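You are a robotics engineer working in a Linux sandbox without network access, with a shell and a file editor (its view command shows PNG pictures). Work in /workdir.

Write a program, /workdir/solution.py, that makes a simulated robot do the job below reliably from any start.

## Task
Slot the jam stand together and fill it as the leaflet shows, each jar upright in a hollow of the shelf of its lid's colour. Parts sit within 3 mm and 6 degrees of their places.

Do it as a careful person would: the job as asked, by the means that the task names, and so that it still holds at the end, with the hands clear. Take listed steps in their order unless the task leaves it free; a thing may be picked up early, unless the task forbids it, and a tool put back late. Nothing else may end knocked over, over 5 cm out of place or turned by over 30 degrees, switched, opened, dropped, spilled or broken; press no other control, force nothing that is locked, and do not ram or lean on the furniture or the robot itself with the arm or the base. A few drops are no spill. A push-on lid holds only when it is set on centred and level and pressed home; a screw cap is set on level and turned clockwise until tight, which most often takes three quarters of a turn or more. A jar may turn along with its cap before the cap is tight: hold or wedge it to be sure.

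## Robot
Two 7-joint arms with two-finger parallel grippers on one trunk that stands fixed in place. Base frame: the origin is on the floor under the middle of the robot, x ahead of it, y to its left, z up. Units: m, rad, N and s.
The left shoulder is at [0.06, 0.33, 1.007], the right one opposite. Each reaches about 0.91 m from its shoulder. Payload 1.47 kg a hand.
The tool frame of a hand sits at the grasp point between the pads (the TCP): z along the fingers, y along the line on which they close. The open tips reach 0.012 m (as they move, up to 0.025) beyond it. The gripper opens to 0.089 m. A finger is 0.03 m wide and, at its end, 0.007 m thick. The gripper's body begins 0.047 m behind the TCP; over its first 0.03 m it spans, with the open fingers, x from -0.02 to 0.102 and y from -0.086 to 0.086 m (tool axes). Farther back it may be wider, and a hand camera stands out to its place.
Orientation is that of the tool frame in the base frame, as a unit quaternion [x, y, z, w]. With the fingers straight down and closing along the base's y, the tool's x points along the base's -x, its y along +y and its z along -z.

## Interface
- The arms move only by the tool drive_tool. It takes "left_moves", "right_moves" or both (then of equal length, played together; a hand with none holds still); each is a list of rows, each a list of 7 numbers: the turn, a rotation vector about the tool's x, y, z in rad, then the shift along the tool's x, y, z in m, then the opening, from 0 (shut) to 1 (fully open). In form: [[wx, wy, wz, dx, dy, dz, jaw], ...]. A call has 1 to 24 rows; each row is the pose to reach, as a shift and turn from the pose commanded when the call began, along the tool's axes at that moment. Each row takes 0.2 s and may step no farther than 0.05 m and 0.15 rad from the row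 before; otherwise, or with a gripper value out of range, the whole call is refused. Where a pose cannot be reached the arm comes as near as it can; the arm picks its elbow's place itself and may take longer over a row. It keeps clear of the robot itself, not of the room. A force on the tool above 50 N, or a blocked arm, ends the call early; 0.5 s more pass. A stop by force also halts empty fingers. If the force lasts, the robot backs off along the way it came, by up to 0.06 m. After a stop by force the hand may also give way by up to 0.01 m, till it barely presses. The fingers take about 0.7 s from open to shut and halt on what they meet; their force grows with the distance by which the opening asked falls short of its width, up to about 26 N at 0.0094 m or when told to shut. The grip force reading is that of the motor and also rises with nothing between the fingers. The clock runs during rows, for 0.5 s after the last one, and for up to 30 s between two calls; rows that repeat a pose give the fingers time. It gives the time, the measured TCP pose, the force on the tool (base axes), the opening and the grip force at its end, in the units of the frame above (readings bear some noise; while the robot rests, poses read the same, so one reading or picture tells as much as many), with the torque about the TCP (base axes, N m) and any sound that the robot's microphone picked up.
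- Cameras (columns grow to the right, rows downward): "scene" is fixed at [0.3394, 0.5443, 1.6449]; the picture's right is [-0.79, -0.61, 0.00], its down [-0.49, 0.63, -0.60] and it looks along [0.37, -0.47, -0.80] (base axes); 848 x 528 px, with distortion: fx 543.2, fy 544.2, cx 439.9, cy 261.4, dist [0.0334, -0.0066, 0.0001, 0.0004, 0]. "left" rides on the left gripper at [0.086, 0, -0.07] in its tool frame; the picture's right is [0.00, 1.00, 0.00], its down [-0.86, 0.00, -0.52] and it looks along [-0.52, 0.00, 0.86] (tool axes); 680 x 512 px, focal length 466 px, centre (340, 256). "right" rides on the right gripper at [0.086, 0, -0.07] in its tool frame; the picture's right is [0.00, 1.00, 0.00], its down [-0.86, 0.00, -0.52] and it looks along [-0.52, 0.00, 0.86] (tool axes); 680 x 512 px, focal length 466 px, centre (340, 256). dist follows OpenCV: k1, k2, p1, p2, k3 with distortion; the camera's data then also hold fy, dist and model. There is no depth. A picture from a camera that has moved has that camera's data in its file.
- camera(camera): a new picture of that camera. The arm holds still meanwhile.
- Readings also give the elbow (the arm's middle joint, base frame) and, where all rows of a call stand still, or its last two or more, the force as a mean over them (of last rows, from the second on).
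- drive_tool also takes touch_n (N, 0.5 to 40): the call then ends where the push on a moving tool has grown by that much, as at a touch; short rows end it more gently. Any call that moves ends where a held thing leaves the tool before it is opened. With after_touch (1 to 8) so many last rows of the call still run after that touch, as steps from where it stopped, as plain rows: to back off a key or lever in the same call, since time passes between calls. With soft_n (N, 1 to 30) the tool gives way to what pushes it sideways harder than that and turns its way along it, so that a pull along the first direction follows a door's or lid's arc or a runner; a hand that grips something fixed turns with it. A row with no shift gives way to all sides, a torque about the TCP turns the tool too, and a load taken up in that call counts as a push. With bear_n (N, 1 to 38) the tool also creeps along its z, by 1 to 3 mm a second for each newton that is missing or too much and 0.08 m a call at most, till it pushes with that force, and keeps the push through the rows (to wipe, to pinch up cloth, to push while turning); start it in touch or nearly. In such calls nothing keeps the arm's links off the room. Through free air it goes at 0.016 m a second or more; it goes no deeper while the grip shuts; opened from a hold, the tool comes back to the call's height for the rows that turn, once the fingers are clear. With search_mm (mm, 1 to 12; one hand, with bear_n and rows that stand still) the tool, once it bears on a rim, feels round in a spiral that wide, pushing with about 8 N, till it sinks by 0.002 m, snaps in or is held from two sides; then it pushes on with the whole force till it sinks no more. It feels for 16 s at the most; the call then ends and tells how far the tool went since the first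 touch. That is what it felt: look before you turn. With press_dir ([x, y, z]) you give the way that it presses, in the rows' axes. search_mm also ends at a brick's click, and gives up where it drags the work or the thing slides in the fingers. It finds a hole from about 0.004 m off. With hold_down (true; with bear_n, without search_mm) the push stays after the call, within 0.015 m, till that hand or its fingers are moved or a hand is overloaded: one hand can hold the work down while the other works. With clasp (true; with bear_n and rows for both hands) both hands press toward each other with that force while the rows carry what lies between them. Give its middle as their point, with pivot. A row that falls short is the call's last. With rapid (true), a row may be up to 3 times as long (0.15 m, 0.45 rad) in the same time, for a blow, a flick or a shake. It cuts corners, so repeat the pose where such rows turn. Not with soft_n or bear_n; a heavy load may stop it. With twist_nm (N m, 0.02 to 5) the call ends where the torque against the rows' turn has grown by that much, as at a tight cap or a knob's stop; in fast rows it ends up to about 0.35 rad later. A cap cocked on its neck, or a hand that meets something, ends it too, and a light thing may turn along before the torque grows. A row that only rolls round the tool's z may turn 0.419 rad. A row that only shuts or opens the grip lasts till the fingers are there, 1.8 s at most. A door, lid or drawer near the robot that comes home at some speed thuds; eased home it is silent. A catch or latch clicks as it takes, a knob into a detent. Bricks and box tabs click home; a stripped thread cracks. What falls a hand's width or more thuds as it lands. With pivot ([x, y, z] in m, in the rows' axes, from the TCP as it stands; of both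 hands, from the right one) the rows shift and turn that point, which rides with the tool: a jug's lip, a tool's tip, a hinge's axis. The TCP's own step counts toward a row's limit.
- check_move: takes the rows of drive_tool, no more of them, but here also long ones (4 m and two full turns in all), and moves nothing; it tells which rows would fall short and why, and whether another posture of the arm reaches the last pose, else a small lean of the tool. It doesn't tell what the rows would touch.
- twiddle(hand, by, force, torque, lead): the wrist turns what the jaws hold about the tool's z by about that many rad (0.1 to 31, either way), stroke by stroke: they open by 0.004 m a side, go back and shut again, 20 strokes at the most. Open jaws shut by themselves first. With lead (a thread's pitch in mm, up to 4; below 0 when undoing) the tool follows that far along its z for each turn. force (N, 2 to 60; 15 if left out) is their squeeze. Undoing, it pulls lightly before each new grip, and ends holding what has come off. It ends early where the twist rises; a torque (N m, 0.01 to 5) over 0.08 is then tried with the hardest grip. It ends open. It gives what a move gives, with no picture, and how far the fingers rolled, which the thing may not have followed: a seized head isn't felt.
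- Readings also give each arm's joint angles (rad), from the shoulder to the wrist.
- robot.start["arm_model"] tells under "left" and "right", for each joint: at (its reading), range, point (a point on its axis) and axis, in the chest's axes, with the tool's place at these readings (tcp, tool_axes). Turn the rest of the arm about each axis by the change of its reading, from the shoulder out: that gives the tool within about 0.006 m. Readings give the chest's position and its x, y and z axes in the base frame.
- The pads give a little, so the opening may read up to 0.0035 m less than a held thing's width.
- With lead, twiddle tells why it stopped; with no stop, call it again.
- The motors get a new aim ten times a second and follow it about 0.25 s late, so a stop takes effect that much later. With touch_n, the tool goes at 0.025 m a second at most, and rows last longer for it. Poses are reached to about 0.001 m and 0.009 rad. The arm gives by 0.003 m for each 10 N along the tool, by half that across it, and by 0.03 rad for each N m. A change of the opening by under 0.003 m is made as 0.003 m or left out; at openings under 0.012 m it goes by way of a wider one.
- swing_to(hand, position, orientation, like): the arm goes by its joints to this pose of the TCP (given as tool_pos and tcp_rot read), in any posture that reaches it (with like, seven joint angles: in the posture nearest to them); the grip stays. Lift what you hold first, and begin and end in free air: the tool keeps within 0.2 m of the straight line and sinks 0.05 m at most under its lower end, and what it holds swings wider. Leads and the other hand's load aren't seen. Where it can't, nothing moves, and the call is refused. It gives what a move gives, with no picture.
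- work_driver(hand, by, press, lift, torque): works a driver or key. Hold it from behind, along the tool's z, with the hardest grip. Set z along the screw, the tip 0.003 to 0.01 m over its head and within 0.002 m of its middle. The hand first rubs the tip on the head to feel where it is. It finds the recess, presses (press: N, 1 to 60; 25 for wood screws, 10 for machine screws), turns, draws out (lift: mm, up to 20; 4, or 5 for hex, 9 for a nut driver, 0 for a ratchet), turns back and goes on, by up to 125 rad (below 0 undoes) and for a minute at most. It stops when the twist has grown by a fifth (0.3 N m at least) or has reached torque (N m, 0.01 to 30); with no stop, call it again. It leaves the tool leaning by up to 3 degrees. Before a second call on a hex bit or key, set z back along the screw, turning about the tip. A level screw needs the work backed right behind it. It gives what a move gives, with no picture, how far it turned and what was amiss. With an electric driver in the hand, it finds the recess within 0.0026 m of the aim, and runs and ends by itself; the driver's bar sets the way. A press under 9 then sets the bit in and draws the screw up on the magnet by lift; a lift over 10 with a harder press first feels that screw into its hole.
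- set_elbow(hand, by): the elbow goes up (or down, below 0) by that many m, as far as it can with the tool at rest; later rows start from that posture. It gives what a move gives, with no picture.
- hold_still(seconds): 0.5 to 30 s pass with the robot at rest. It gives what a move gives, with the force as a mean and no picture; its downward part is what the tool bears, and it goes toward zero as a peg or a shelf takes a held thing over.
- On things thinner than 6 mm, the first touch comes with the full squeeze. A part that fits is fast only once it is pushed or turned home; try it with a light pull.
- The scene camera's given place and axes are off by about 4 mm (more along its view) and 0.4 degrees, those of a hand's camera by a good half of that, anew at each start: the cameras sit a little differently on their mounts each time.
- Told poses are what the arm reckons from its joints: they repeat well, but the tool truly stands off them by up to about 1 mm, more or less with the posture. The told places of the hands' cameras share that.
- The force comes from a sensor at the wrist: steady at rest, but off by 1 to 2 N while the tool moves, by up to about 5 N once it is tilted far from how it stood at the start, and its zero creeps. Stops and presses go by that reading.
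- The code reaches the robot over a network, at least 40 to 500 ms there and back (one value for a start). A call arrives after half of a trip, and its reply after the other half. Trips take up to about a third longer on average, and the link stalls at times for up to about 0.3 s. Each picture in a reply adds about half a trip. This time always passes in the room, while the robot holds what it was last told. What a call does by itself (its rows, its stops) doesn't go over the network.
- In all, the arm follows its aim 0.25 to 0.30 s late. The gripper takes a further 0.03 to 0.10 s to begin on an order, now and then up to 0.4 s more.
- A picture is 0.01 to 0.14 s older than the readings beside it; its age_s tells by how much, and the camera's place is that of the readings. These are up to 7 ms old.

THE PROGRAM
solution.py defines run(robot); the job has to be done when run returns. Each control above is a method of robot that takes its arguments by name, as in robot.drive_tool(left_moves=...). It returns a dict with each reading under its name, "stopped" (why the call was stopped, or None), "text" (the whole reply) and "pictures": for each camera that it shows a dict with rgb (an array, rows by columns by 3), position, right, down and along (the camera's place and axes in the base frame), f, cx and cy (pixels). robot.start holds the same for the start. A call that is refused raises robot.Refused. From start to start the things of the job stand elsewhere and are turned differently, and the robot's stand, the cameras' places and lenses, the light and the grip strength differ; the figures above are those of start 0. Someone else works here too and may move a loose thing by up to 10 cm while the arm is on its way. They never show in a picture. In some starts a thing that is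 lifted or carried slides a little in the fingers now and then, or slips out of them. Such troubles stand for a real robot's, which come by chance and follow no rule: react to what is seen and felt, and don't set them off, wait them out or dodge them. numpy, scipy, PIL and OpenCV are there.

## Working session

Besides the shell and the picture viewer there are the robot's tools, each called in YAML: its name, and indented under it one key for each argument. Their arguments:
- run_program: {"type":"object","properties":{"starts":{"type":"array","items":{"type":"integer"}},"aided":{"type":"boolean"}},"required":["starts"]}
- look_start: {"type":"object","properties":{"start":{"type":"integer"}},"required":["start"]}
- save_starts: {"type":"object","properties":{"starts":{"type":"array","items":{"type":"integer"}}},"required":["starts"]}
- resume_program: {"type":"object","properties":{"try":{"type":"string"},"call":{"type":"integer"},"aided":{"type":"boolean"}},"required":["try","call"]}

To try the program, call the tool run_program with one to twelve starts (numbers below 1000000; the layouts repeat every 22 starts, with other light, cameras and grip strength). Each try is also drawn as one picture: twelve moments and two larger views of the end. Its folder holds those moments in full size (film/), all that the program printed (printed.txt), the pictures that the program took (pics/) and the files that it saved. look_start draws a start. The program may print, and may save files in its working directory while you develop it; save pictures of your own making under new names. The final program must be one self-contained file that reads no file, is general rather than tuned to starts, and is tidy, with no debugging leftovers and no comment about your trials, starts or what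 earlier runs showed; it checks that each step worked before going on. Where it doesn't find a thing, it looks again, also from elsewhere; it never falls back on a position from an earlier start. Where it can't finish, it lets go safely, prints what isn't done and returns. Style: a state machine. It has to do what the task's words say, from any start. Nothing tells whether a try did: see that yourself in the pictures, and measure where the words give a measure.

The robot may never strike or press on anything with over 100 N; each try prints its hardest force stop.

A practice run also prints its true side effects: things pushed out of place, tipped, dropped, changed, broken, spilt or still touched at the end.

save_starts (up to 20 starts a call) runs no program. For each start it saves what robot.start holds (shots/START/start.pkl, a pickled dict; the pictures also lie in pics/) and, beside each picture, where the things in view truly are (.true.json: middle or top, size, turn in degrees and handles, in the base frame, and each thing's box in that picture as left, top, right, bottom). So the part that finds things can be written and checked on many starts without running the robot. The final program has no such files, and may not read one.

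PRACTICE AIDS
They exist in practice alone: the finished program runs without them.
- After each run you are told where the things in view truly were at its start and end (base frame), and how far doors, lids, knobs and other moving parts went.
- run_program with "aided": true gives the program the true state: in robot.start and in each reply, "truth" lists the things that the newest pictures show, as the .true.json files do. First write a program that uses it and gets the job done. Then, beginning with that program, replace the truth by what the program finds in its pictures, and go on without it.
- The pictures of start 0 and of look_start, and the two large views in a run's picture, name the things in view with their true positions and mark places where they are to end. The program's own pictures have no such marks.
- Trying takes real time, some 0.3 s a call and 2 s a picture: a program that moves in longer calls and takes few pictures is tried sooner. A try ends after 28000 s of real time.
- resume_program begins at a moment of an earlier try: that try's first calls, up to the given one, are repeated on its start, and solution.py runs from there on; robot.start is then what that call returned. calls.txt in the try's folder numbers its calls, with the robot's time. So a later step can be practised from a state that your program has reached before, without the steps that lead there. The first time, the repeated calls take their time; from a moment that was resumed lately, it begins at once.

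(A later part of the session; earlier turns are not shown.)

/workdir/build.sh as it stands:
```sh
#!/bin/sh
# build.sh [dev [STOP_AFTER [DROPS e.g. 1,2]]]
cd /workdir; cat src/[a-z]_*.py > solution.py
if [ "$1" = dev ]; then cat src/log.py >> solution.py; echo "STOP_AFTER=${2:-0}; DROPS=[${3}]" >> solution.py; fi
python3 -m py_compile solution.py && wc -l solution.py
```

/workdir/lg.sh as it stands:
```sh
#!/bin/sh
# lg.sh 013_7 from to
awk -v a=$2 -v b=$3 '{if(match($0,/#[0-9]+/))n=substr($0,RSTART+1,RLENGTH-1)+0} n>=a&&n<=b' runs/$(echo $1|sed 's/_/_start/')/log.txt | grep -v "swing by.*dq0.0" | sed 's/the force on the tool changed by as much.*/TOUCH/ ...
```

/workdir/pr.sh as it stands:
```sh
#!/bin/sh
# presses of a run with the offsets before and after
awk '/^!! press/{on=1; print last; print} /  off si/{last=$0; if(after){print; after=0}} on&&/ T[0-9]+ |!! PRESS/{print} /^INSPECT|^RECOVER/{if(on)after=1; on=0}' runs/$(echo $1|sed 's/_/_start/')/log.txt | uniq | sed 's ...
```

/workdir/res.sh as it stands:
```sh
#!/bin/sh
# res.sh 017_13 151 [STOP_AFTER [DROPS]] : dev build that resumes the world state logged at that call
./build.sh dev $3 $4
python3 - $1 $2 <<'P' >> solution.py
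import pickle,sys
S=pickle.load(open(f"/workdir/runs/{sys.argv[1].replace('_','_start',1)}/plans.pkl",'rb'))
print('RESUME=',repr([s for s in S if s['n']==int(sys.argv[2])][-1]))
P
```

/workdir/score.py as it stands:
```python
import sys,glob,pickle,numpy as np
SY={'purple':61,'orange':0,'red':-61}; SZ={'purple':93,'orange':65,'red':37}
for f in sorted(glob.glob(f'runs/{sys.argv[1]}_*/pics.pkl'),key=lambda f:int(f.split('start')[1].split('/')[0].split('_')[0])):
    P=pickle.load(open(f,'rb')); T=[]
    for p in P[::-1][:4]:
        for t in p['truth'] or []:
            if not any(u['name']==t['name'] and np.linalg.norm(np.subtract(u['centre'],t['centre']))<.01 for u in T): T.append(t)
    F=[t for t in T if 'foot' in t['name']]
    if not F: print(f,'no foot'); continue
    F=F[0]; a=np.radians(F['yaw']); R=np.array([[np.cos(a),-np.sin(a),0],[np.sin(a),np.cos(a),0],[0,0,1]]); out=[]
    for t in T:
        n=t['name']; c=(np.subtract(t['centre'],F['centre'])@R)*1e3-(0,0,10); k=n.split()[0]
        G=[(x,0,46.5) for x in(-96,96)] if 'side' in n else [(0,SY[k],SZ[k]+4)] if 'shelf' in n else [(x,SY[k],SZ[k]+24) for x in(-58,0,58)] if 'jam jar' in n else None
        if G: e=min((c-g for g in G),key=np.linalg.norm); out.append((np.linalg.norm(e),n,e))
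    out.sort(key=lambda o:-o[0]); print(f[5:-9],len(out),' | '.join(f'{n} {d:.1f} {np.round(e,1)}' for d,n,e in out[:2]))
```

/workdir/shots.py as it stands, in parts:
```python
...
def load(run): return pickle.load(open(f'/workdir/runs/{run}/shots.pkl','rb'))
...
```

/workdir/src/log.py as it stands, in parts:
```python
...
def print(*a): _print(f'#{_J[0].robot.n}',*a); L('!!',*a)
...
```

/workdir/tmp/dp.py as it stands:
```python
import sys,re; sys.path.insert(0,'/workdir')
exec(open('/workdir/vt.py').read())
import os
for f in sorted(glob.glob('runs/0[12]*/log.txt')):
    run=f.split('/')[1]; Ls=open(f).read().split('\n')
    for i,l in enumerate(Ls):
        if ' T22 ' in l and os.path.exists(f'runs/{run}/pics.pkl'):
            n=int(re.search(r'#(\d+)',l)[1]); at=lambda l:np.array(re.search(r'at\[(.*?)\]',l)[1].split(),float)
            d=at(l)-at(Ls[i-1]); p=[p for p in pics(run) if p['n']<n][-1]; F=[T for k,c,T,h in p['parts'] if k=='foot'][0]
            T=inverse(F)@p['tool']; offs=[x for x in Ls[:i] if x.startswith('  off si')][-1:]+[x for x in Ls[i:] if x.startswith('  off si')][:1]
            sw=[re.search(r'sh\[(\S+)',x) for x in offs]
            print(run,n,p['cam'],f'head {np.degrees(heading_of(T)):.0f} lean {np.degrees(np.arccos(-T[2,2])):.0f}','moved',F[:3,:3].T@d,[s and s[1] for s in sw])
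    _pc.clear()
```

run_program:
  starts: [66]
  aided: true

```text
start 66: the program ran to its end; ended at 202 s after 105 calls; force stops 0; side effects: none; picture: runs/030_start66/film.png
truly, at the start (base frame, m): slate foot middle [0.741, -0.071, 0.76], turned -13.0 degrees; stepped side middle [0.715, 0.163, 0.815], turned -99.0 degrees; stepped side middle [0.709, 0.119, 0.815], turned -99.0 degrees; red jar shelf middle [0.741, 0.329, 0.768], turned -9.0 degrees; red jam jar middle [0.632, -0.265, 0.776], turned -94.0 degrees; red jam jar middle [0.678, -0.384, 0.776], turned -134.0 degrees; red jam jar middle [0.736, -0.33, 0.776], turned -174.0 degrees; orange jar shelf middle [0.754, 0.416, 0.768], turned -9.0 degrees; orange jam jar middle [0.628, -0.323, 0.776], turned -54.0 degrees; orange jam jar middle [0.686, -0.268, 0.776], turned -94.0 degrees; orange jam jar middle [0.732, -0.388, 0.776], turned -134.0 degrees; purple jar shelf middle [0.727, 0.242, 0.768], turned -9.0 degrees; purple jam jar middle [0.625, -0.381, 0.776], turned -14.0 degrees; purple jam jar middle [0.682, -0.326, 0.776], turned -54.0 degrees; purple jam jar middle [0.746, -0.265, 0.776], turned -77.0 degrees; rimmed jar board middle [0.682, -0.326, 0.756], turned -94.0 degrees
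truly, at the end (base frame, m): slate foot middle [0.741, -0.071, 0.76], turned -13.0 degrees; stepped side middle [0.835, -0.094, 0.817], turned -13.0 degrees; stepped side middle [0.648, -0.049, 0.817], turned -13.0 degrees; purple jar shelf middle [0.727, 0.242, 0.768], turned -9.0 degrees; purple jam jar middle [0.746, -0.265, 0.776], turned -77.0 degrees
#104 Not done: still to be put in: purple shelf, orange shelf, red shelf, purple jar, purple jar, purple jar, orange jar, orange jar, orange jar, red jar, red jar, red jar
#105 t 201.4 MB 459
```

```bash
cd /workdir && ./lg.sh 030_66 44 62 | grep -v " fit \| pic " | cut -c1-150 | tail -22; python3 -c "
import pickle;print([s['n'] for s in pickle.load(open('runs/028_start68/plans.pkl','rb'))])"
```

```text
  #44 t99 r n5  at[329.7 -580.4 1150.0] err[-0.3 -0.4 0.0] F[0.2 -0.1 0.0] w88.9  
  #45 t102 l swing by[358.2 -393.2 -49.9] dq1.4 off0.2 
  #46 t106 l n12  at[717.5 179.2 965.8] err[-0.4 -0.5 -0.3] F[0.1 0.3 0.7] w30.1  [-0.4 1.0 0.9 1.0 0.1 1.4 -1.6]
  #49 t109 l n7  at[717.8 180.2 915.9] err[-0.2 0.2 -0.5] F[0.1 0.6 0.7] w30.1  
GRASP #50 t109
  #51 t113 l n2 T3 at[718.1 180.5 856.3] err[-0.4 0.4 -0.1] F[0.2 0.8 0.3] w30.1  
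  #52 t114 l n2  at[718.6 179.7 856.5] err[0.1 -0.4 0.1] F[-0.4 1.2 1.1] w22.0  
  #54 t116 l n1  at[718.6 180.2 876.5] err[0.1 0.1 0.1] F[0.1 0.7 -0.7] w22.0  
CARRY #54 t116
  #56 t126 l n40  at[771.3 -87.2 916.7] err[-0.2 -0.1 -0.7] F[-0.4 0.6 -0.3] w22.0  [0.7 0.9 -0.3 1.1 -0.2 0.4 0.6]
  #59 t129 l n8  at[816.5 -90.0 881.4] err[-0.1 -0.1 0.0] F[-0.5 0.6 -0.1] w22.0  
SEAT #59 t129
  #60 t130 l n1 T3 at[816.3 -90.2 873.1] home[-0.3 -0.3 15.7] F[-0.4 0.6 0.0] w22.0  
  #62 t132 l n1  at[816.8 -90.9 872.7] home[-0.2 -0.5 15.4] F[-0.4 0.5 -0.2] w22.0  
[41, 66, 92, 124, 166, 201, 229, 254, 279, 315, 343, 368, 396, 424, 449, 513, 563]
```

```bash
cd /workdir && sh res.sh 028_68 449
```

```text
2096 solution.py
```

resume_program:
  try: "028_start68"
  call: 465
  aided: true

```text
start 68: the program ran to its end; ended at 1061 s after 79 calls; force stops 0; side effects: none; picture: runs/031_start68/film.png
truly, at the start (base frame, m): slate foot middle [0.404, -0.063, 0.76], turned -81.0 degrees; stepped side middle [0.342, 0.152, 0.815], turned -92.0 degrees; stepped side middle [0.34, 0.107, 0.815], turned -92.0 degrees; red jar shelf middle [0.347, 0.32, 0.768], turned -2.0 degrees; red jam jar middle [0.287, -0.256, 0.776], turned -89.0 degrees; red jam jar middle [0.343, -0.371, 0.776], turned -129.0 degrees; red jam jar middle [0.396, -0.312, 0.776], turned -169.0 degrees; orange jar shelf middle [0.349, 0.408, 0.768], turned -2.0 degrees; orange jam jar middle [0.288, -0.314, 0.776], turned -49.0 degrees; orange jam jar middle [0.341, -0.255, 0.776], turned -89.0 degrees; orange jam jar middle [0.397, -0.37, 0.776], turned -129.0 degrees; purple jar shelf middle [0.344, 0.232, 0.768], turned -2.0 degrees; purple jam jar middle [0.289, -0.372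, 0.776], turned -9.0 degrees; purple jam jar middle [0.342, -0.313, 0.776], turned -49.0 degrees; purple jam jar middle [0.395, -0.254, 0.776], turned -89.0 degrees; coffee cup middle [0.646, -0.285, 0.784], turned -2.0 degrees
truly, at the end (base frame, m): slate foot middle [0.404, -0.063, 0.76], turned -81.0 degrees; stepped side middle [0.418, -0.158, 0.816], turned -82.0 degrees; stepped side middle [0.39, 0.032, 0.817], turned -81.0 degrees; red jar shelf middle [0.344, -0.072, 0.811], turned -82.0 degrees; red jam jar middle [0.343, -0.072, 0.831], turned 130.0 degrees; red jam jar middle [0.352, -0.129, 0.831], turned -141.0 degrees; red jam jar middle [0.335, -0.015, 0.831], turned 79.0 degrees; orange jar shelf middle [0.404, -0.063, 0.839], turned -81.0 degrees; orange jam jar middle [0.396, -0.006, 0.859], turned -145.0 degrees; orange jam jar middle [0.404, -0.064, 0.859], turned 159.0 degrees; orange jam jar middle [0.414, -0.121, 0.859], turned 45.0 degrees; purple jar shelf middle [0.465, -0.054, 0.867], turned -81.0 degrees; purple jam jar middle [0.474, -0.112, 0.887], turned -30.0 degrees; purple jam jar middle [0.465, -0.054, 0.887], turned -74.0 degrees; purple jam jar middle [0.456, 0.003, 0.887], turned -110.0 degrees
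#5 APPROACH: the red jar is not where it was
#76 The stand is built and filled.
#77 t 1060.9 MB 279
```

```bash
cd /workdir; ./build.sh dev 0 7,10,13
```

```text
2096 solution.py
```

run_program:
  starts: [72,73,74,75,76,77,78,79,80,81]
  aided: true

```text
start 72: the program ran to its end; ended at 1902 s after 810 calls; force stops 0; side effects: jam strawberry1 was dropped, not set down; jam apricot0 was dropped, not set down; jam blueberry0 was dropped, not set down; picture: runs/032_start72/film.png
truly, at the start (base frame, m): slate foot middle [0.6, -0.012, 0.76], turned -170.0 degrees; stepped side middle [0.566, 0.207, 0.815], turned -84.0 degrees; stepped side middle [0.571, 0.162, 0.815], turned -84.0 degrees; red jar shelf middle [0.548, 0.374, 0.768], turned 6.0 degrees; red jam jar middle [0.57, -0.19, 0.776], turned -87.0 degrees; red jam jar middle [0.629, -0.303, 0.776], turned -127.0 degrees; red jam jar middle [0.68, -0.243, 0.776], turned -167.0 degrees; orange jar shelf middle [0.539, 0.462, 0.768], turned 6.0 degrees; orange jam jar middle [0.573, -0.248, 0.776], turned -47.0 degrees; orange jam jar middle [0.624, -0.188, 0.776], turned -87.0 degrees; orange jam jar middle [0.683, -0.301, 0.776], turned -127.0 degrees; purple jar shelf middle [0.557, 0.287, 0.768], turned 6.0 degrees; purple jam jar middle [0.575, -0.306, 0.776], turned -7.0 degrees; purple jam jar middle [0.627, -0.245, 0.776], turned -47.0 degrees; purple jam jar middle [0.678, -0.185, 0.776], turned -87.0 degrees; ribbed parts board middle [0.553, 0.324, 0.759], turned -84.0 degrees
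truly, at the end (base frame, m): slate foot middle [0.6, -0.012, 0.76], turned -170.0 degrees; stepped side middle [0.694, 0.005, 0.817], turned -170.0 degrees; red jam jar middle [0.647, 0.058, 0.831], turned -115.0 degrees; orange jar shelf middle [0.6, -0.012, 0.839], turned 10.0 degrees; orange jam jar middle [0.599, -0.012, 0.859], turned 174.0 degrees; orange jam jar middle [0.658, -0.001, 0.859], turned -94.0 degrees; orange jam jar middle [0.543, -0.022, 0.859], turned -148.0 degrees; purple jar shelf middle [0.61, -0.072, 0.867], turned 10.0 degrees; purple jam jar middle [0.668, -0.062, 0.887], turned 74.0 degrees; purple jam jar middle [0.61, -0.072, 0.887], turned -83.0 degrees; purple jam jar middle [0.554, -0.083, 0.887], turned -17.0 degrees
#164 press [('1.8', 'orange shelf', -3)]
#180 press [('5.4', 'purple shelf', -1)]
#196 press [('4.1', 'purple shelf', -1), ('1.6', 'orange shelf', -3)]
#212 press [('5.4', 'orange shelf', -3)]
#228 press [('2.7', 'purple shelf', -1)]
#287 press [('3.1', 'purple shelf', -1)]
#305 press [('4.7', 'orange shelf', -3)]
#321 press [('7.4', 'purple shelf', -1)]
#337 press [('4.1', 'purple shelf', -1), ('4.2', 'red shelf', -3), ('2.5', 'red shelf', -3)]
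#361 press [('4.5', 'purple shelf', -1)]
#412 CARRY: the part left the fingers
#574 CARRY: the part left the fingers
#711 CARRY: the part left the fingers
#779 press [('3.2', 'purple shelf', -1)]
#809 The stand is built and filled.
#810 t 1901.3 MB 460

start 73: the program ran to its end; ended at 2042 s after 763 calls; force stops 0; side effects: jam strawberry0 broken; spilled 24 ml or g; something was spilt; picture: runs/032_start73/film.png
truly, at the start (base frame, m): slate foot middle [0.609, 0.018, 0.76], turned -78.0 degrees; stepped side middle [0.563, 0.256, 0.815], turned -88.0 degrees; stepped side middle [0.565, 0.211, 0.815], turned -88.0 degrees; red jar shelf middle [0.556, 0.423, 0.768], turned 2.0 degrees; red jam jar middle [0.572, -0.167, 0.776], turned -77.0 degrees; red jam jar middle [0.652, -0.267, 0.776], turned -117.0 degrees; red jam jar middle [0.691, -0.198, 0.776], turned -157.0 degrees; orange jar shelf middle [0.553, 0.511, 0.768], turned 2.0 degrees; orange jam jar middle [0.586, -0.223, 0.776], turned -37.0 degrees; orange jam jar middle [0.625, -0.155, 0.776], turned -77.0 degrees; orange jam jar middle [0.704, -0.255, 0.776], turned -117.0 degrees; purple jar shelf middle [0.56, 0.336, 0.768], turned 2.0 degrees; purple jam jar middle [0.599, -0.28, 0.776], turned 3.0 degrees; purple jam jar middle [0.638, -0.211, 0.776], turned -37.0 degrees; purple jam jar middle [0.678, -0.142, 0.776], turned -77.0 degrees; rimmed jar board middle [0.638, -0.211, 0.756], turned -77.0 degrees
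truly, at the end (base frame, m): slate foot middle [0.609, 0.018, 0.76], turned -78.0 degrees; stepped side middle [0.59, 0.112, 0.816], turned -78.0 degrees; stepped side middle [0.629, -0.076, 0.816], turned -78.0 degrees; red jar shelf middle [0.55, 0.006, 0.811], turned -78.0 degrees; red jam jar middle [-6.928, 3.868, -60.001], turned -29.0 degrees; red jam jar middle [0.538, 0.062, 0.831], turned -136.0 degrees; red jam jar middle [0.55, 0.006, 0.831], turned -161.0 degrees; orange jar shelf middle [0.61, 0.018, 0.839], turned 102.0 degrees; orange jam jar middle [0.609, 0.019, 0.859], turned -104.0 degrees; orange jam jar middle [0.599, 0.075, 0.859], turned -95.0 degrees; orange jam jar middle [0.622, -0.038, 0.859], turned -151.0 degrees; purple jar shelf middle [0.669, 0.031, 0.867], turned -78.0 degrees; purple jam jar middle [0.658, 0.088, 0.887], turned 0.0 degrees; purple jam jar middle [0.682, -0.025, 0.887], turned 170.0 degrees; purple jam jar middle [0.669, 0.031, 0.887], turned -47.0 degrees; copper hopper middle [0.301, -0.792, 0.773], turned 148.0 degrees
#158 press [('1.7', 'purple shelf', -1)]
#247 CARRY: the part left the fingers
#344 CARRY: the part left the fingers
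#365 GRASP: the fingers met something above the orange jar
#384 GRASP: the arm fell short
#411 CARRY: the orange jar is not seen in the fingers
#414 CARRY: the orange jar is not seen in the fingers
#445 CARRY: the arm fell short
#526 CARRY: the part left the fingers
#762 Not done: still to be put in: red jar
#763 t 2041.8 MB 458

start 74: the program ran to its end; ended at 870 s after 404 calls; force stops 0; side effects: none; picture: runs/032_start74/film.png
truly, at the start (base frame, m): slate foot middle [0.647, -0.046, 0.76], turned 18.0 degrees; stepped side middle [0.614, 0.173, 0.815], turned -86.0 degrees; stepped side middle [0.617, 0.128, 0.815], turned -86.0 degrees; red jar shelf middle [0.602, 0.341, 0.768], turned 4.0 degrees; red jam jar middle [0.594, -0.24, 0.776], turned -82.0 degrees; red jam jar middle [0.664, -0.347, 0.776], turned -122.0 degrees; red jam jar middle [0.709, -0.282, 0.776], turned -162.0 degrees; orange jar shelf middle [0.596, 0.429, 0.768], turned 4.0 degrees; orange jam jar middle [0.602, -0.297, 0.776], turned -42.0 degrees; orange jam jar middle [0.647, -0.232, 0.776], turned -82.0 degrees; orange jam jar middle [0.717, -0.339, 0.776], turned -122.0 degrees; purple jar shelf middle [0.608, 0.253, 0.768], turned 4.0 degrees; purple jam jar middle [0.61, -0.355, 0.776], turned -2.0 degrees; purple jam jar middle [0.655, -0.29, 0.776], turned -42.0 degrees; purple jam jar middle [0.701, -0.225, 0.776], turned -82.0 degrees; rimmed jar board middle [0.655, -0.29, 0.756], turned -82.0 degrees
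truly, at the end (base frame, m): slate foot middle [0.647, -0.046, 0.76], turned 18.0 degrees; stepped side middle [0.739, -0.017, 0.817], turned 17.0 degrees; stepped side middle [0.556, -0.075, 0.817], turned 18.0 degrees; red jar shelf middle [0.666, -0.104, 0.811], turned 18.0 degrees; red jam jar middle [0.594, -0.24, 0.776], turned -82.0 degrees; red jam jar middle [0.664, -0.347, 0.776], turned -122.0 degrees; red jam jar middle [0.709, -0.282, 0.776], turned -162.0 degrees; orange jar shelf middle [0.648, -0.046, 0.839], turned 18.0 degrees; orange jam jar middle [0.603, -0.297, 0.776], turned -42.0 degrees; orange jam jar middle [0.647, -0.232, 0.776], turned -82.0 degrees; orange jam jar middle [0.717, -0.339, 0.776], turned -122.0 degrees; purple jar shelf middle [0.63, 0.012, 0.867], turned 17.0 degrees; purple jam jar middle [0.685, 0.03, 0.887], turned -14.0 degrees; purple jam jar middle [0.655, -0.29, 0.776], turned -42.0 degrees; purple jam jar middle [0.867, -0.15, 0.769], turned -152.0 degrees
#178 press [('1.9', 'purple shelf', -1)]
#236 press [('1.5', 'red shelf', -3)]
#254 press [('6.1', 'purple shelf', -1)]
#270 press [('2.6', 'purple shelf', -1)]
#322 CARRY: the part left the fingers
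#348 APPROACH: the purple jar is not where it was
#362 GRASP: the fingers met something above the purple jar
#376 GRASP: the fingers met something above the purple jar
#390 GRASP: the fingers met something above the purple jar
#403 Not done: still to be put in: purple jar, purple jar, orange jar, orange jar, orange jar, red jar, red jar, red jar
#404 t 869.6 MB 462

start 75: the program ran to its end; ended at 1553 s after 708 calls; force stops 0; side effects: jam blueberry1 was dropped, not set down; jam apricot0 was dropped, not set down; jam strawberry2 was dropped, not set down; picture: runs/032_start75/film.png
truly, at the start (base frame, m): slate foot middle [0.726, -0.036, 0.76], turned -95.0 degrees; stepped side middle [0.725, 0.186, 0.815], turned -86.0 degrees; stepped side middle [0.728, 0.141, 0.815], turned -86.0 degrees; red jar shelf middle [0.713, 0.353, 0.768], turned 4.0 degrees; red jam jar middle [0.613, -0.231, 0.776], turned -83.0 degrees; red jam jar middle [0.681, -0.339, 0.776], turned -123.0 degrees; red jam jar middle [0.728, -0.275, 0.776], turned -163.0 degrees; orange jar shelf middle [0.707, 0.441, 0.768], turned 4.0 degrees; orange jam jar middle [0.621, -0.289, 0.776], turned -43.0 degrees; orange jam jar middle [0.667, -0.224, 0.776], turned -83.0 degrees; orange jam jar middle [0.735, -0.333, 0.776], turned -123.0 degrees; purple jar shelf middle [0.719, 0.266, 0.768], turned 4.0 degrees; purple jam jar middle [0.628, -0.346, 0.776], turned -3.0 degrees; purple jam jar middle [0.674, -0.282, 0.776], turned -43.0 degrees; purple jam jar middle [0.721, -0.218, 0.776], turned -83.0 degrees
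truly, at the end (base frame, m): slate foot middle [0.726, -0.036, 0.76], turned -95.0 degrees; stepped side middle [0.734, 0.059, 0.817], turned -94.0 degrees; stepped side middle [0.719, -0.132, 0.817], turned -95.0 degrees; red jar shelf middle [0.666, -0.032, 0.811], turned 85.0 degrees; red jam jar middle [0.661, -0.09, 0.831], turned 45.0 degrees; red jam jar middle [0.671, 0.026, 0.831], turned -7.0 degrees; red jam jar middle [0.666, -0.032, 0.831], turned -146.0 degrees; orange jar shelf middle [0.726, -0.036, 0.839], turned -94.0 degrees; orange jam jar middle [0.727, -0.037, 0.859], turned -33.0 degrees; orange jam jar middle [0.731, 0.022, 0.859], turned -87.0 degrees; orange jam jar middle [0.722, -0.094, 0.859], turned -78.0 degrees; purple jar shelf middle [0.787, -0.041, 0.867], turned 86.0 degrees; purple jam jar middle [0.792, 0.016, 0.887], turned -22.0 degrees; purple jam jar middle [0.787, -0.041, 0.887], turned -60.0 degrees; purple jam jar middle [0.783, -0.099, 0.887], turned -87.0 degrees
#95 CARRY: the part left the fingers
#228 press [('2.1', 'purple shelf', -1)]
#244 press [('1.6', 'purple shelf', -1)]
#296 CARRY: the part left the fingers
#405 CARRY: the part left the fingers
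#462 GRASP: the fingers met something above the orange jar
#573 CARRY: the part left the fingers
#610 HAND_OVER: the red jar is not seen in the fingers
#618 HAND_OVER: the red jar is not seen in the fingers
#707 The stand is built and filled.
#708 t 1552.6 MB 462

start 76: the program ran to its end; ended at 1156 s after 547 calls; force stops 0; side effects: jam blueberry0 was dropped, not set down; jam strawberry0 was dropped, not set down; jam apricot1 was dropped, not set down; picture: runs/032_start76/film.png
truly, at the start (base frame, m): slate foot middle [0.661, -0.234, 0.76], turned -94.0 degrees; stepped side middle [0.713, -0.017, 0.815], turned -103.0 degrees; stepped side middle [0.703, -0.061, 0.815], turned -103.0 degrees; red jar shelf middle [0.753, 0.146, 0.768], turned -13.0 degrees; red jam jar middle [0.558, -0.403, 0.776], turned -103.0 degrees; red jam jar middle [0.585, -0.528, 0.776], turned -143.0 degrees; red jam jar middle [0.651, -0.483, 0.776], turned 177.0 degrees; orange jar shelf middle [0.773, 0.232, 0.768], turned -13.0 degrees; orange jam jar middle [0.545, -0.459, 0.776], turned -63.0 degrees; orange jam jar middle [0.611, -0.415, 0.776], turned -103.0 degrees; orange jam jar middle [0.641, -0.552, 0.776], turned 79.0 degrees; purple jar shelf middle [0.732, 0.061, 0.768], turned -13.0 degrees; purple jam jar middle [0.532, -0.516, 0.776], turned -23.0 degrees; purple jam jar middle [0.598, -0.471, 0.776], turned -63.0 degrees; purple jam jar middle [0.663, -0.426, 0.776], turned -103.0 degrees; rimmed jar board middle [0.598, -0.471, 0.756], turned -103.0 degrees
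truly, at the end (base frame, m): slate foot middle [0.661, -0.234, 0.76], turned -94.0 degrees; stepped side middle [0.668, -0.138, 0.816], turned -94.0 degrees; stepped side middle [0.654, -0.33, 0.816], turned -94.0 degrees; red jar shelf middle [0.6, -0.23, 0.811], turned -94.0 degrees; red jam jar middle [0.6, -0.23, 0.831], turned -40.0 degrees; red jam jar middle [0.604, -0.172, 0.831], turned -103.0 degrees; red jam jar middle [0.597, -0.288, 0.831], turned -172.0 degrees; orange jar shelf middle [0.661, -0.234, 0.839], turned -94.0 degrees; orange jam jar middle [0.661, -0.234, 0.859], turned -172.0 degrees; orange jam jar middle [0.665, -0.176, 0.859], turned -116.0 degrees; orange jam jar middle [0.658, -0.292, 0.859], turned 90.0 degrees; purple jar shelf middle [0.722, -0.238, 0.867], turned 86.0 degrees; purple jam jar middle [0.721, -0.239, 0.887], turned -56.0 degrees; purple jam jar middle [0.718, -0.296, 0.887], turned 44.0 degrees; purple jam jar middle [0.726, -0.181, 0.887], turned -32.0 degrees
#96 CARRY: the part left the fingers
#290 CARRY: the part left the fingers
#383 CARRY: the part left the fingers
#476 CARRY: the part left the fingers
#546 The stand is built and filled.
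#547 t 1155.9 MB 460

start 77: the program ran to its end; ended at 1267 s after 551 calls; force stops 0; side effects: none; picture: runs/032_start77/film.png
truly, at the start (base frame, m): slate foot middle [0.565, -0.257, 0.76], turned 155.0 degrees; stepped side middle [0.658, -0.04, 0.815], turned -94.0 degrees; stepped side middle [0.655, -0.085, 0.815], turned -94.0 degrees; red jar shelf middle [0.67, 0.128, 0.768], turned -4.0 degrees; red jam jar middle [0.473, -0.424, 0.776], turned -102.0 degrees; red jam jar middle [0.502, -0.549, 0.776], turned -142.0 degrees; red jam jar middle [0.566, -0.503, 0.776], turned 178.0 degrees; orange jar shelf middle [0.677, 0.215, 0.768], turned -4.0 degrees; orange jam jar middle [0.461, -0.481, 0.776], turned -62.0 degrees; orange jam jar middle [0.525, -0.435, 0.776], turned -102.0 degrees; orange jam jar middle [0.555, -0.56, 0.776], turned -142.0 degrees; purple jar shelf middle [0.664, 0.04, 0.768], turned -4.0 degrees; purple jam jar middle [0.449, -0.538, 0.776], turned -22.0 degrees; purple jam jar middle [0.514, -0.492, 0.776], turned -62.0 degrees; purple jam jar middle [0.578, -0.446, 0.776], turned -102.0 degrees; rimmed jar board middle [0.514, -0.492, 0.756], turned -102.0 degrees
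truly, at the end (base frame, m): slate foot middle [0.565, -0.257, 0.76], turned 155.0 degrees; stepped side middle [0.652, -0.297, 0.816], turned 155.0 degrees; stepped side middle [0.477, -0.218, 0.816], turned 156.0 degrees; red jar shelf middle [0.59, -0.202, 0.811], turned 156.0 degrees; red jam jar middle [0.643, -0.226, 0.831], turned 10.0 degrees; red jam jar middle [0.59, -0.202, 0.831], turned 91.0 degrees; red jam jar middle [0.538, -0.178, 0.831], turned 19.0 degrees; orange jar shelf middle [0.565, -0.257, 0.839], turned -25.0 degrees; orange jam jar middle [0.512, -0.234, 0.859], turned 108.0 degrees; orange jam jar middle [0.565, -0.257, 0.859], turned 9.0 degrees; orange jam jar middle [0.617, -0.282, 0.859], turned -2.0 degrees; purple jar shelf middle [0.539, -0.313, 0.867], turned -24.0 degrees; purple jam jar middle [0.539, -0.313, 0.887], turned 85.0 degrees; purple jam jar middle [0.487, -0.289, 0.887], turned 95.0 degrees; purple jam jar middle [0.592, -0.337, 0.887], turned 114.0 degrees; rimmed jar board middle [0.514, -0.492, 0.756], turned -102.0 degrees
#162 press [('1.8', 'orange shelf', -3), ('1.7', 'orange shelf', -3)]
#179 press [('4.8', 'purple shelf', 1)]
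#209 CARRY: the part left the fingers
#289 CARRY: the part left the fingers
#384 CARRY: the part left the fingers
#478 CARRY: the part left the fingers
#550 The stand is built and filled.
#551 t 1265.6 MB 459

start 78: the program ran to its end; ended at 1536 s after 724 calls; force stops 0; side effects: none; picture: runs/032_start78/film.png
truly, at the start (base frame, m): slate foot middle [0.609, -0.032, 0.76], turned 8.0 degrees; stepped side middle [0.578, 0.172, 0.815], turned -87.0 degrees; stepped side middle [0.58, 0.127, 0.815], turned -87.0 degrees; red jar shelf middle [0.568, 0.34, 0.768], turned 3.0 degrees; red jam jar middle [0.543, -0.23, 0.776], turned -94.0 degrees; red jam jar middle [0.589, -0.35, 0.776], turned -134.0 degrees; red jam jar middle [0.647, -0.296, 0.776], turned -174.0 degrees; orange jar shelf middle [0.563, 0.427, 0.768], turned 3.0 degrees; orange jam jar middle [0.539, -0.288, 0.776], turned -54.0 degrees; orange jam jar middle [0.597, -0.234, 0.776], turned -94.0 degrees; orange jam jar middle [0.642, -0.354, 0.776], turned -134.0 degrees; purple jar shelf middle [0.573, 0.252, 0.768], turned 3.0 degrees; purple jam jar middle [0.535, -0.346, 0.776], turned -14.0 degrees; purple jam jar middle [0.593, -0.292, 0.776], turned -54.0 degrees; purple jam jar middle [0.651, -0.238, 0.776], turned -94.0 degrees; rimmed jar board middle [0.593, -0.292, 0.756], turned -94.0 degrees
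truly, at the end (base frame, m): slate foot middle [0.609, -0.032, 0.76], turned 8.0 degrees; stepped side middle [0.704, -0.019, 0.816], turned 8.0 degrees; stepped side middle [0.514, -0.045, 0.816], turned 8.0 degrees; red jar shelf middle [0.617, -0.092, 0.811], turned -172.0 degrees; red jam jar middle [0.617, -0.092, 0.831], turned -131.0 degrees; red jam jar middle [0.675, -0.084, 0.831], turned 43.0 degrees; orange jar shelf middle [0.609, -0.032, 0.839], turned 8.0 degrees; orange jam jar middle [0.668, -0.024, 0.859], turned -76.0 degrees; orange jam jar middle [0.61, -0.032, 0.859], turned -168.0 degrees; orange jam jar middle [0.552, -0.04, 0.859], turned -21.0 degrees; purple jar shelf middle [0.601, 0.029, 0.867], turned 7.0 degrees; purple jam jar middle [0.544, 0.021, 0.887], turned 63.0 degrees; purple jam jar middle [0.601, 0.029, 0.887], turned -12.0 degrees; purple jam jar middle [0.659, 0.036, 0.887], turned 169.0 degrees
#171 press [('1.9', 'purple shelf', -1)]
#266 CARRY: the part left the fingers
#361 CARRY: the part left the fingers
#379 press [('1.6', 'red shelf', -3)]
#397 press [('4.8', 'purple shelf', -1)]
#509 CARRY: the part left the fingers
#526 GRASP: the fingers met something above the red jar
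#544 GRASP: the fingers met something above the red jar
#562 GRASP: the fingers met something above the red jar
#581 GRASP: the fingers met something above the red jar
#599 GRASP: the fingers met something above the red jar
#618 GRASP: the fingers met something above the red jar
#723 The stand is built and filled.
#724 t 1535.9 MB 461

start 79: the program ran to its end; ended at 1337 s after 583 calls; force stops 0; side effects: none; picture: runs/032_start79/film.png
truly, at the start (base frame, m): slate foot middle [0.634, 0.011, 0.76], turned -77.0 degrees; stepped side middle [0.603, 0.249, 0.815], turned -75.0 degrees; stepped side middle [0.615, 0.206, 0.815], turned -75.0 degrees; red jar shelf middle [0.559, 0.411, 0.768], turned 15.0 degrees; red jam jar middle [0.619, -0.171, 0.776], turned -77.0 degrees; red jam jar middle [0.698, -0.272, 0.776], turned -117.0 degrees; red jam jar middle [0.737, -0.203, 0.776], turned -157.0 degrees; orange jar shelf middle [0.535, 0.496, 0.768], turned 15.0 degrees; orange jam jar middle [0.632, -0.228, 0.776], turned -37.0 degrees; orange jam jar middle [0.672, -0.159, 0.776], turned -77.0 degrees; orange jam jar middle [0.751, -0.259, 0.776], turned -117.0 degrees; purple jar shelf middle [0.582, 0.326, 0.768], turned 15.0 degrees; purple jam jar middle [0.646, -0.284, 0.776], turned 3.0 degrees; purple jam jar middle [0.685, -0.215, 0.776], turned -37.0 degrees; purple jam jar middle [0.724, -0.146, 0.776], turned -77.0 degrees; rimmed jar board middle [0.685, -0.215, 0.756], turned -77.0 degrees
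truly, at the end (base frame, m): slate foot middle [0.634, 0.011, 0.76], turned -77.0 degrees; stepped side middle [0.612, 0.105, 0.816], turned -77.0 degrees; stepped side middle [0.656, -0.082, 0.816], turned -77.0 degrees; red jar shelf middle [0.575, -0.003, 0.811], turned -76.0 degrees; red jam jar middle [0.562, 0.054, 0.831], turned -75.0 degrees; red jam jar middle [0.575, -0.004, 0.831], turned 63.0 degrees; red jam jar middle [0.588, -0.059, 0.831], turned -158.0 degrees; orange jar shelf middle [0.634, 0.011, 0.839], turned -76.0 degrees; orange jam jar middle [0.648, -0.045, 0.859], turned 82.0 degrees; orange jam jar middle [0.635, 0.012, 0.859], turned -101.0 degrees; orange jam jar middle [0.621, 0.068, 0.859], turned -178.0 degrees; purple jar shelf middle [0.694, 0.025, 0.867], turned -76.0 degrees; purple jam jar middle [0.694, 0.025, 0.887], turned -13.0 degrees; purple jam jar middle [0.707, -0.031, 0.887], turned 66.0 degrees; purple jam jar middle [0.68, 0.082, 0.887], turned -48.0 degrees
#70 APPROACH: the side is not where it was
#111 press [('2.7', 'side', -3)]
#133 press [('3.4', 'side', 1)]
#149 press [('1.6', 'side', 1)]
#305 CARRY: the part left the fingers
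#399 CARRY: the part left the fingers
#493 CARRY: the part left the fingers
#582 The stand is built and filled.
#583 t 1335.9 MB 459

start 80: the program ran to its end; ended at 1051 s after 542 calls; force stops 0; side effects: none; picture: runs/032_start80/film.png
truly, at the start (base frame, m): slate foot middle [0.604, -0.141, 0.76], turned -100.0 degrees; stepped side middle [0.597, 0.105, 0.815], turned -98.0 degrees; stepped side middle [0.591, 0.061, 0.815], turned -98.0 degrees; red jar shelf middle [0.621, 0.271, 0.768], turned -8.0 degrees; red jam jar middle [0.46, -0.307, 0.776], turned -99.0 degrees; red jam jar middle [0.495, -0.43, 0.776], turned -139.0 degrees; red jam jar middle [0.558, -0.382, 0.776], turned -179.0 degrees; orange jar shelf middle [0.634, 0.358, 0.768], turned -8.0 degrees; orange jam jar middle [0.451, -0.364, 0.776], turned -59.0 degrees; orange jam jar middle [0.514, -0.316, 0.776], turned -99.0 degrees; orange jam jar middle [0.548, -0.439, 0.776], turned -139.0 degrees; purple jar shelf middle [0.609, 0.184, 0.768], turned -8.0 degrees; purple jam jar middle [0.442, -0.421, 0.776], turned -19.0 degrees; purple jam jar middle [0.504, -0.373, 0.776], turned -59.0 degrees; purple jam jar middle [0.567, -0.324, 0.776], turned -99.0 degrees; rimmed jar board middle [0.504, -0.373, 0.756], turned -99.0 degrees
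truly, at the end (base frame, m): slate foot middle [0.604, -0.141, 0.76], turned -100.0 degrees; stepped side middle [0.587, -0.236, 0.816], turned -100.0 degrees; stepped side middle [0.621, -0.046, 0.816], turned -100.0 degrees; red jar shelf middle [0.544, -0.13, 0.811], turned -100.0 degrees; red jam jar middle [0.554, -0.074, 0.831], turned -49.0 degrees; orange jar shelf middle [0.604, -0.141, 0.839], turned -100.0 degrees; orange jam jar middle [0.595, -0.198, 0.859], turned -174.0 degrees; orange jam jar middle [0.605, -0.141, 0.859], turned 118.0 degrees; orange jam jar middle [0.614, -0.084, 0.859], turned 46.0 degrees; purple jar shelf middle [0.664, -0.152, 0.867], turned 80.0 degrees; purple jam jar middle [0.654, -0.209, 0.887], turned 106.0 degrees; purple jam jar middle [0.675, -0.095, 0.887], turned -77.0 degrees; purple jam jar middle [0.664, -0.152, 0.887], turned -34.0 degrees
#33 missing [('jar', 'red')]
#220 press [('1.5', 'red shelf', -3)]
#273 CARRY: the part left the fingers
#368 CARRY: the part left the fingers
#469 CARRY: the part left the fingers
#541 The stand is built and filled.
#542 t 1051.2 MB 463

start 81: the program ran to its end; ended at 659 s after 319 calls; force stops 0; side effects: none; picture: runs/032_start81/film.png
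truly, at the start (base frame, m): slate foot middle [0.605, -0.444, 0.76], turned -120.0 degrees; stepped side middle [0.7, -0.241, 0.815], turned -131.0 degrees; stepped side middle [0.671, -0.275, 0.815], turned -131.0 degrees; red jar shelf middle [0.809, -0.113, 0.768], turned -41.0 degrees; red jam jar middle [0.402, -0.54, 0.776], turned -121.0 degrees; red jam jar middle [0.389, -0.667, 0.776], turned -161.0 degrees; red jam jar middle [0.465, -0.645, 0.776], turned 159.0 degrees; orange jar shelf middle [0.866, -0.047, 0.768], turned -41.0 degrees; orange jam jar middle [0.372, -0.59, 0.776], turned -81.0 degrees; orange jam jar middle [0.448, -0.568, 0.776], turned -121.0 degrees; orange jam jar middle [0.435, -0.695, 0.776], turned -161.0 degrees; purple jar shelf middle [0.752, -0.18, 0.768], turned -41.0 degrees; purple jam jar middle [0.342, -0.639, 0.776], turned -41.0 degrees; purple jam jar middle [0.418, -0.618, 0.776], turned -81.0 degrees; purple jam jar middle [0.495, -0.596, 0.776], turned -121.0 degrees; rimmed jar board middle [0.418, -0.618, 0.756], turned -121.0 degrees
truly, at the end (base frame, m): slate foot middle [0.605, -0.444, 0.76], turned -120.0 degrees; stepped side middle [0.653, -0.361, 0.816], turned -120.0 degrees; stepped side middle [0.558, -0.527, 0.817], turned -120.0 degrees; red jar shelf middle [0.552, -0.414, 0.812], turned -120.0 degrees; red jam jar middle [0.402, -0.54, 0.776], turned -121.0 degrees; red jam jar middle [0.389, -0.667, 0.776], turned -161.0 degrees; red jam jar middle [0.465, -0.645, 0.776], turned 159.0 degrees; orange jar shelf middle [0.606, -0.444, 0.839], turned -120.0 degrees; orange jam jar middle [0.373, -0.589, 0.776], turned -81.0 degrees; orange jam jar middle [0.448, -0.568, 0.776], turned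 -121.0 degrees; orange jam jar middle [0.435, -0.695, 0.776], turned -161.0 degrees; purple jar shelf middle [0.659, -0.474, 0.867], turned -119.0 degrees; purple jam jar middle [0.687, -0.423, 0.887], turned -56.0 degrees; purple jam jar middle [0.659, -0.474, 0.887], turned 145.0 degrees; purple jam jar middle [0.553, -0.653, 0.769], turned -170.0 degrees; rimmed jar board middle [0.418, -0.618, 0.756], turned -121.0 degrees
#33 missing [('jar', 'purple')]
#261 CARRY: the part left the fingers
#318 Not done: still to be put in: purple jar, orange jar, orange jar, orange jar, red jar, red jar, red jar
#319 t 658.8 MB 461
```

```bash
cd /workdir; python3 tmp/dp.py | grep ^032; python3 score.py 032 | cut -c1-90; ./pr.sh 032_72
```

```text
032_start72 14 orange jam jar 1.3 [-1.  -0.8 -0. ] | purple jam jar 1.0 [-0.4  0.9  0. ]
032_start73 14 red jam jar 61406.4 [ -5274.9  -6510.8 -60832. ] | orange jam jar 2.1 [ 0.2
032_start74 14 purple jam jar 315.8 [  -9.8 -295.5 -111. ] | orange jam jar 312.5 [ -24.  
032_start75 14 red jam jar 1.7 [ 1.5  1.  -0. ] | red jar shelf 1.5 [1.2 0.9 0. ]
032_start76 14 purple jam jar 1.1 [ 0.8 -0.8  0. ] | orange jam jar 1.1 [ 0.1  1.1 -0. ]
032_start77 14 stepped side 1.9 [ 0.2  1.8 -0.5] | orange jam jar 1.6 [-0.2  1.6 -0. ]
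032_start78 14 orange jam jar 1.6 [ 1.5 -0.3 -0. ] | purple jam jar 1.2 [ 1.  -0.6  0. ]
032_start79 14 orange jam jar 1.4 [-0.7  1.2 -0. ] | red jam jar 1.4 [ 1.3  0.1 -0. ]
032_start80 14 red jam jar 1.2 [ 0.3  1.2 -0. ] | orange jam jar 1.1 [-0.3  1.  -0. ]
032_start81 14 orange jam jar 259.0 [244.4 -21.7 -83. ] | red jam jar 249.7 [243.1 -14.6 -
  off si[0.4 -0.1 -0.0] si[-0.4 -0.1 -0.0] sh[0.2 0.0 -0.6] sh[0.0 -0.1 1.3]
!! press [('1.8', 'orange shelf', -3)]
  #169 t337 r n1 T3 at[542.6 -20.4 873.7] err[-0.3 0.1 0.1] F[-0.7 0.5 0.8] w0.0  
  #170 t340 r n1 T22 at[547.0 -20.2 862.9] err[4.2 1.7 34.0] F[-1.0 -0.2 1.4] w0.0  TOUCH
  off si[-6.3 -0.1 -0.2] si[-6.2 -0.0 -0.2] sh[-5.4 0.2 -0.3] sh[-4.1 0.0 -0.4]
!! press [('5.4', 'purple shelf', -1)]
  #185 t378 r n1 T3 at[665.4 -61.3 895.4] err[-0.1 -0.1 -0.2] F[-0.6 0.1 0.7] w0.0  
  #186 t379 r n1 T10 at[658.9 -62.3 895.6] err[0.1 0.1 -0.0] F[0.0 0.2 0.7] w0.0  
  off si[-4.1 -0.2 -0.1] si[-4.8 -0.1 -0.1] sh[-4.1 0.1 -0.3] sh[-3.1 0.1 0.9]
!! press [('4.1', 'purple shelf', -1), ('1.6', 'orange shelf', -3)]
  #201 t412 r n1 T3 at[663.4 -61.7 895.4] err[-0.2 -0.1 -0.2] F[-0.6 0.2 0.9] w0.0  
  #202 t413 r n1 T10 at[657.3 -63.2 895.6] err[0.5 -0.4 0.0] F[0.4 0.2 0.7] w0.0  
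  off si[-1.2 -0.1 -0.0] si[-1.4 -0.1 -0.0] sh[-0.7 0.0 -0.7] sh[-0.8 0.3 3.3]
!! press [('5.4', 'orange shelf', -3)]
  #217 t450 r n1 T3 at[657.0 -1.6 876.3] err[-0.1 -0.0 -1.0] F[-0.4 0.2 0.6] w0.0  
  #218 t453 r n1 T22 at[659.2 -1.2 863.2] err[0.4 -0.2 31.8] F[-0.4 0.2 1.4] w0.0  TOUCH
  off si[-2.8 -0.0 -0.0] si[-3.4 -0.1 -0.1] sh[-2.7 -0.2 0.2] sh[-2.4 -0.0 -0.6]
!! press [('2.7', 'purple shelf', -1)]
  #233 t493 r n1 T3 at[662.4 -61.1 896.6] err[-0.1 0.3 0.0] F[-0.5 0.1 0.8] w0.0  
  #234 t495 r n1 T10 at[658.0 -62.6 898.1] err[1.1 -0.2 1.6] F[2.7 1.1 1.5] w0.0  
  #235 t496 r n1 T10 at[656.9 -63.0 898.7] err[1.1 -0.4 2.2] F[3.0 1.1 2.2] w0.0  
  off si[-1.9 -0.0 -0.0] si[-3.0 -0.2 -0.0] sh[-2.2 -0.2 0.4] sh[-2.1 0.0 -0.6]
  off si[-3.0 -0.1 -0.0] si[-4.0 -0.1 -0.1] sh[-3.1 -0.1 -0.2] sh[-2.5 0.1 -0.4] sh[-1.6 0.2 1.3]
!! press [('3.1', 'purple shelf', -1)]
  #292 t610 r n1 T3 at[663.0 -62.0 895.4] err[-0.3 -0.2 -0.3] F[-0.1 0.2 1.1] w0.0  
  #293 t611 r n1 T10 at[658.9 -62.8 897.6] err[1.2 -0.0 1.9] F[2.5 0.7 2.3] w0.0  
  #294 t612 r n1 T10 at[658.3 -62.8 897.8] err[2.1 0.3 2.1] F[3.5 1.1 2.8] w0.0  
  #295 t613 r n1 T10 at[657.8 -63.0 898.3] err[2.6 0.2 2.6] F[4.6 0.9 3.6] w0.0  
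  off si[0.1 -0.2 0.0] si[-0.3 -0.2 -0.0] sh[0.5 -0.1 -0.7] sh[0.3 0.0 2.6] sh[0.0 0.0 0.8]
!! press [('4.7', 'orange shelf', -3)]
  #310 t651 r n1 T3 at[656.0 -1.9 876.2] err[-0.3 -0.2 -0.7] F[-0.2 0.4 1.0] w0.0  
  #311 t654 r n1 T22 at[659.9 -1.0 863.5] err[2.0 0.1 32.8] F[0.0 0.3 1.0] w0.0  TOUCH
  off si[-8.2 0.0 -0.3] si[-8.4 0.1 -0.3] sh[-7.4 0.1 -0.4] sh[-5.5 -0.2 -0.5] sh[-3.5 -0.2 1.0]
!! press [('7.4', 'purple shelf', -1)]
  #326 t696 r n1 T3 at[667.2 -61.4 895.6] err[0.1 -0.4 -0.2] F[-0.3 0.2 1.1] w0.0  
  #327 t697 r n1 T10 at[660.7 -62.8 895.8] err[0.5 -0.5 -0.0] F[1.4 -0.1 1.2] w0.0  
  off si[-4.8 -0.1 -0.1] si[-4.9 0.1 -0.1] sh[-4.1 -0.1 -0.1] sh[-3.2 -0.2 -0.1] sh[-2.0 -0.0 3.4]
!! press [('4.1', 'purple shelf', -1), ('4.2', 'red shelf', -3), ('2.5', 'red shelf', -3)]
  #346 t741 l n1 T3 at[647.9 59.9 847.2] err[0.0 0.3 -0.6] F[-0.4 -0.5 0.5] w0.0  
  #347 t744 l n1 T22 at[648.7 59.3 835.8] err[-0.1 1.2 34.3] F[-0.7 -0.8 1.6] w0.0  TOUCH
  off si[-4.8 0.1 -0.1] si[-5.5 -0.1 -0.2] sh[-4.5 0.0 -0.0] sh[-3.0 -0.2 -0.0] sh[-1.5 0.2 0.3]
!! press [('4.5', 'purple shelf', -1)]
  #366 t791 r n1 T3 at[666.1 -60.6 895.2] err[-0.4 0.2 -0.6] F[-0.4 0.3 1.5] w0.0  
  #367 t792 r n1 T10 at[660.1 -61.7 896.0] err[0.1 0.4 0.2] F[-0.1 0.4 1.3] w0.0  
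  off si[-3.4 -0.1 -0.1] si[-4.4 0.0 -0.1] sh[-3.5 -0.1 -0.2] sh[-2.6 -0.3 -0.1] sh[-1.7 0.2 0.1]
  off si[-3.0 -0.1 -0.0] si[-4.2 0.0 -0.1] sh[-3.2 -0.3 0.4] sh[-2.4 -0.3 0.1] sh[-1.5 0.1 -0.3]
!! press [('3.2', 'purple shelf', -1)]
  #788 t1859 l n1 T3 at[731.8 -43.8 895.4] err[0.3 0.2 0.0] F[-1.2 -0.5 1.6] w0.0  
  #789 t1860 l n1 T10 at[726.1 -44.6 895.3] err[1.0 0.6 -0.1] F[0.9 -0.3 1.0] w0.0  
  #790 t1861 l n1 T10 at[726.0 -45.1 895.3] err[1.7 0.2 -0.1] F[2.1 -0.6 0.8] w0.0  
  #791 t1862 l n1 T10 at[723.4 -46.1 895.3] err[-0.3 -0.7 -0.1] F[-0.5 -1.0 1.3] w0.0  
  off si[1.5 -0.2 -0.0] si[0.2 -0.1 -0.0] sh[0.9 0.0 -0.1] sh[0.6 -0.3 -0.2] sh[0.5 0.1 -0.7]
```

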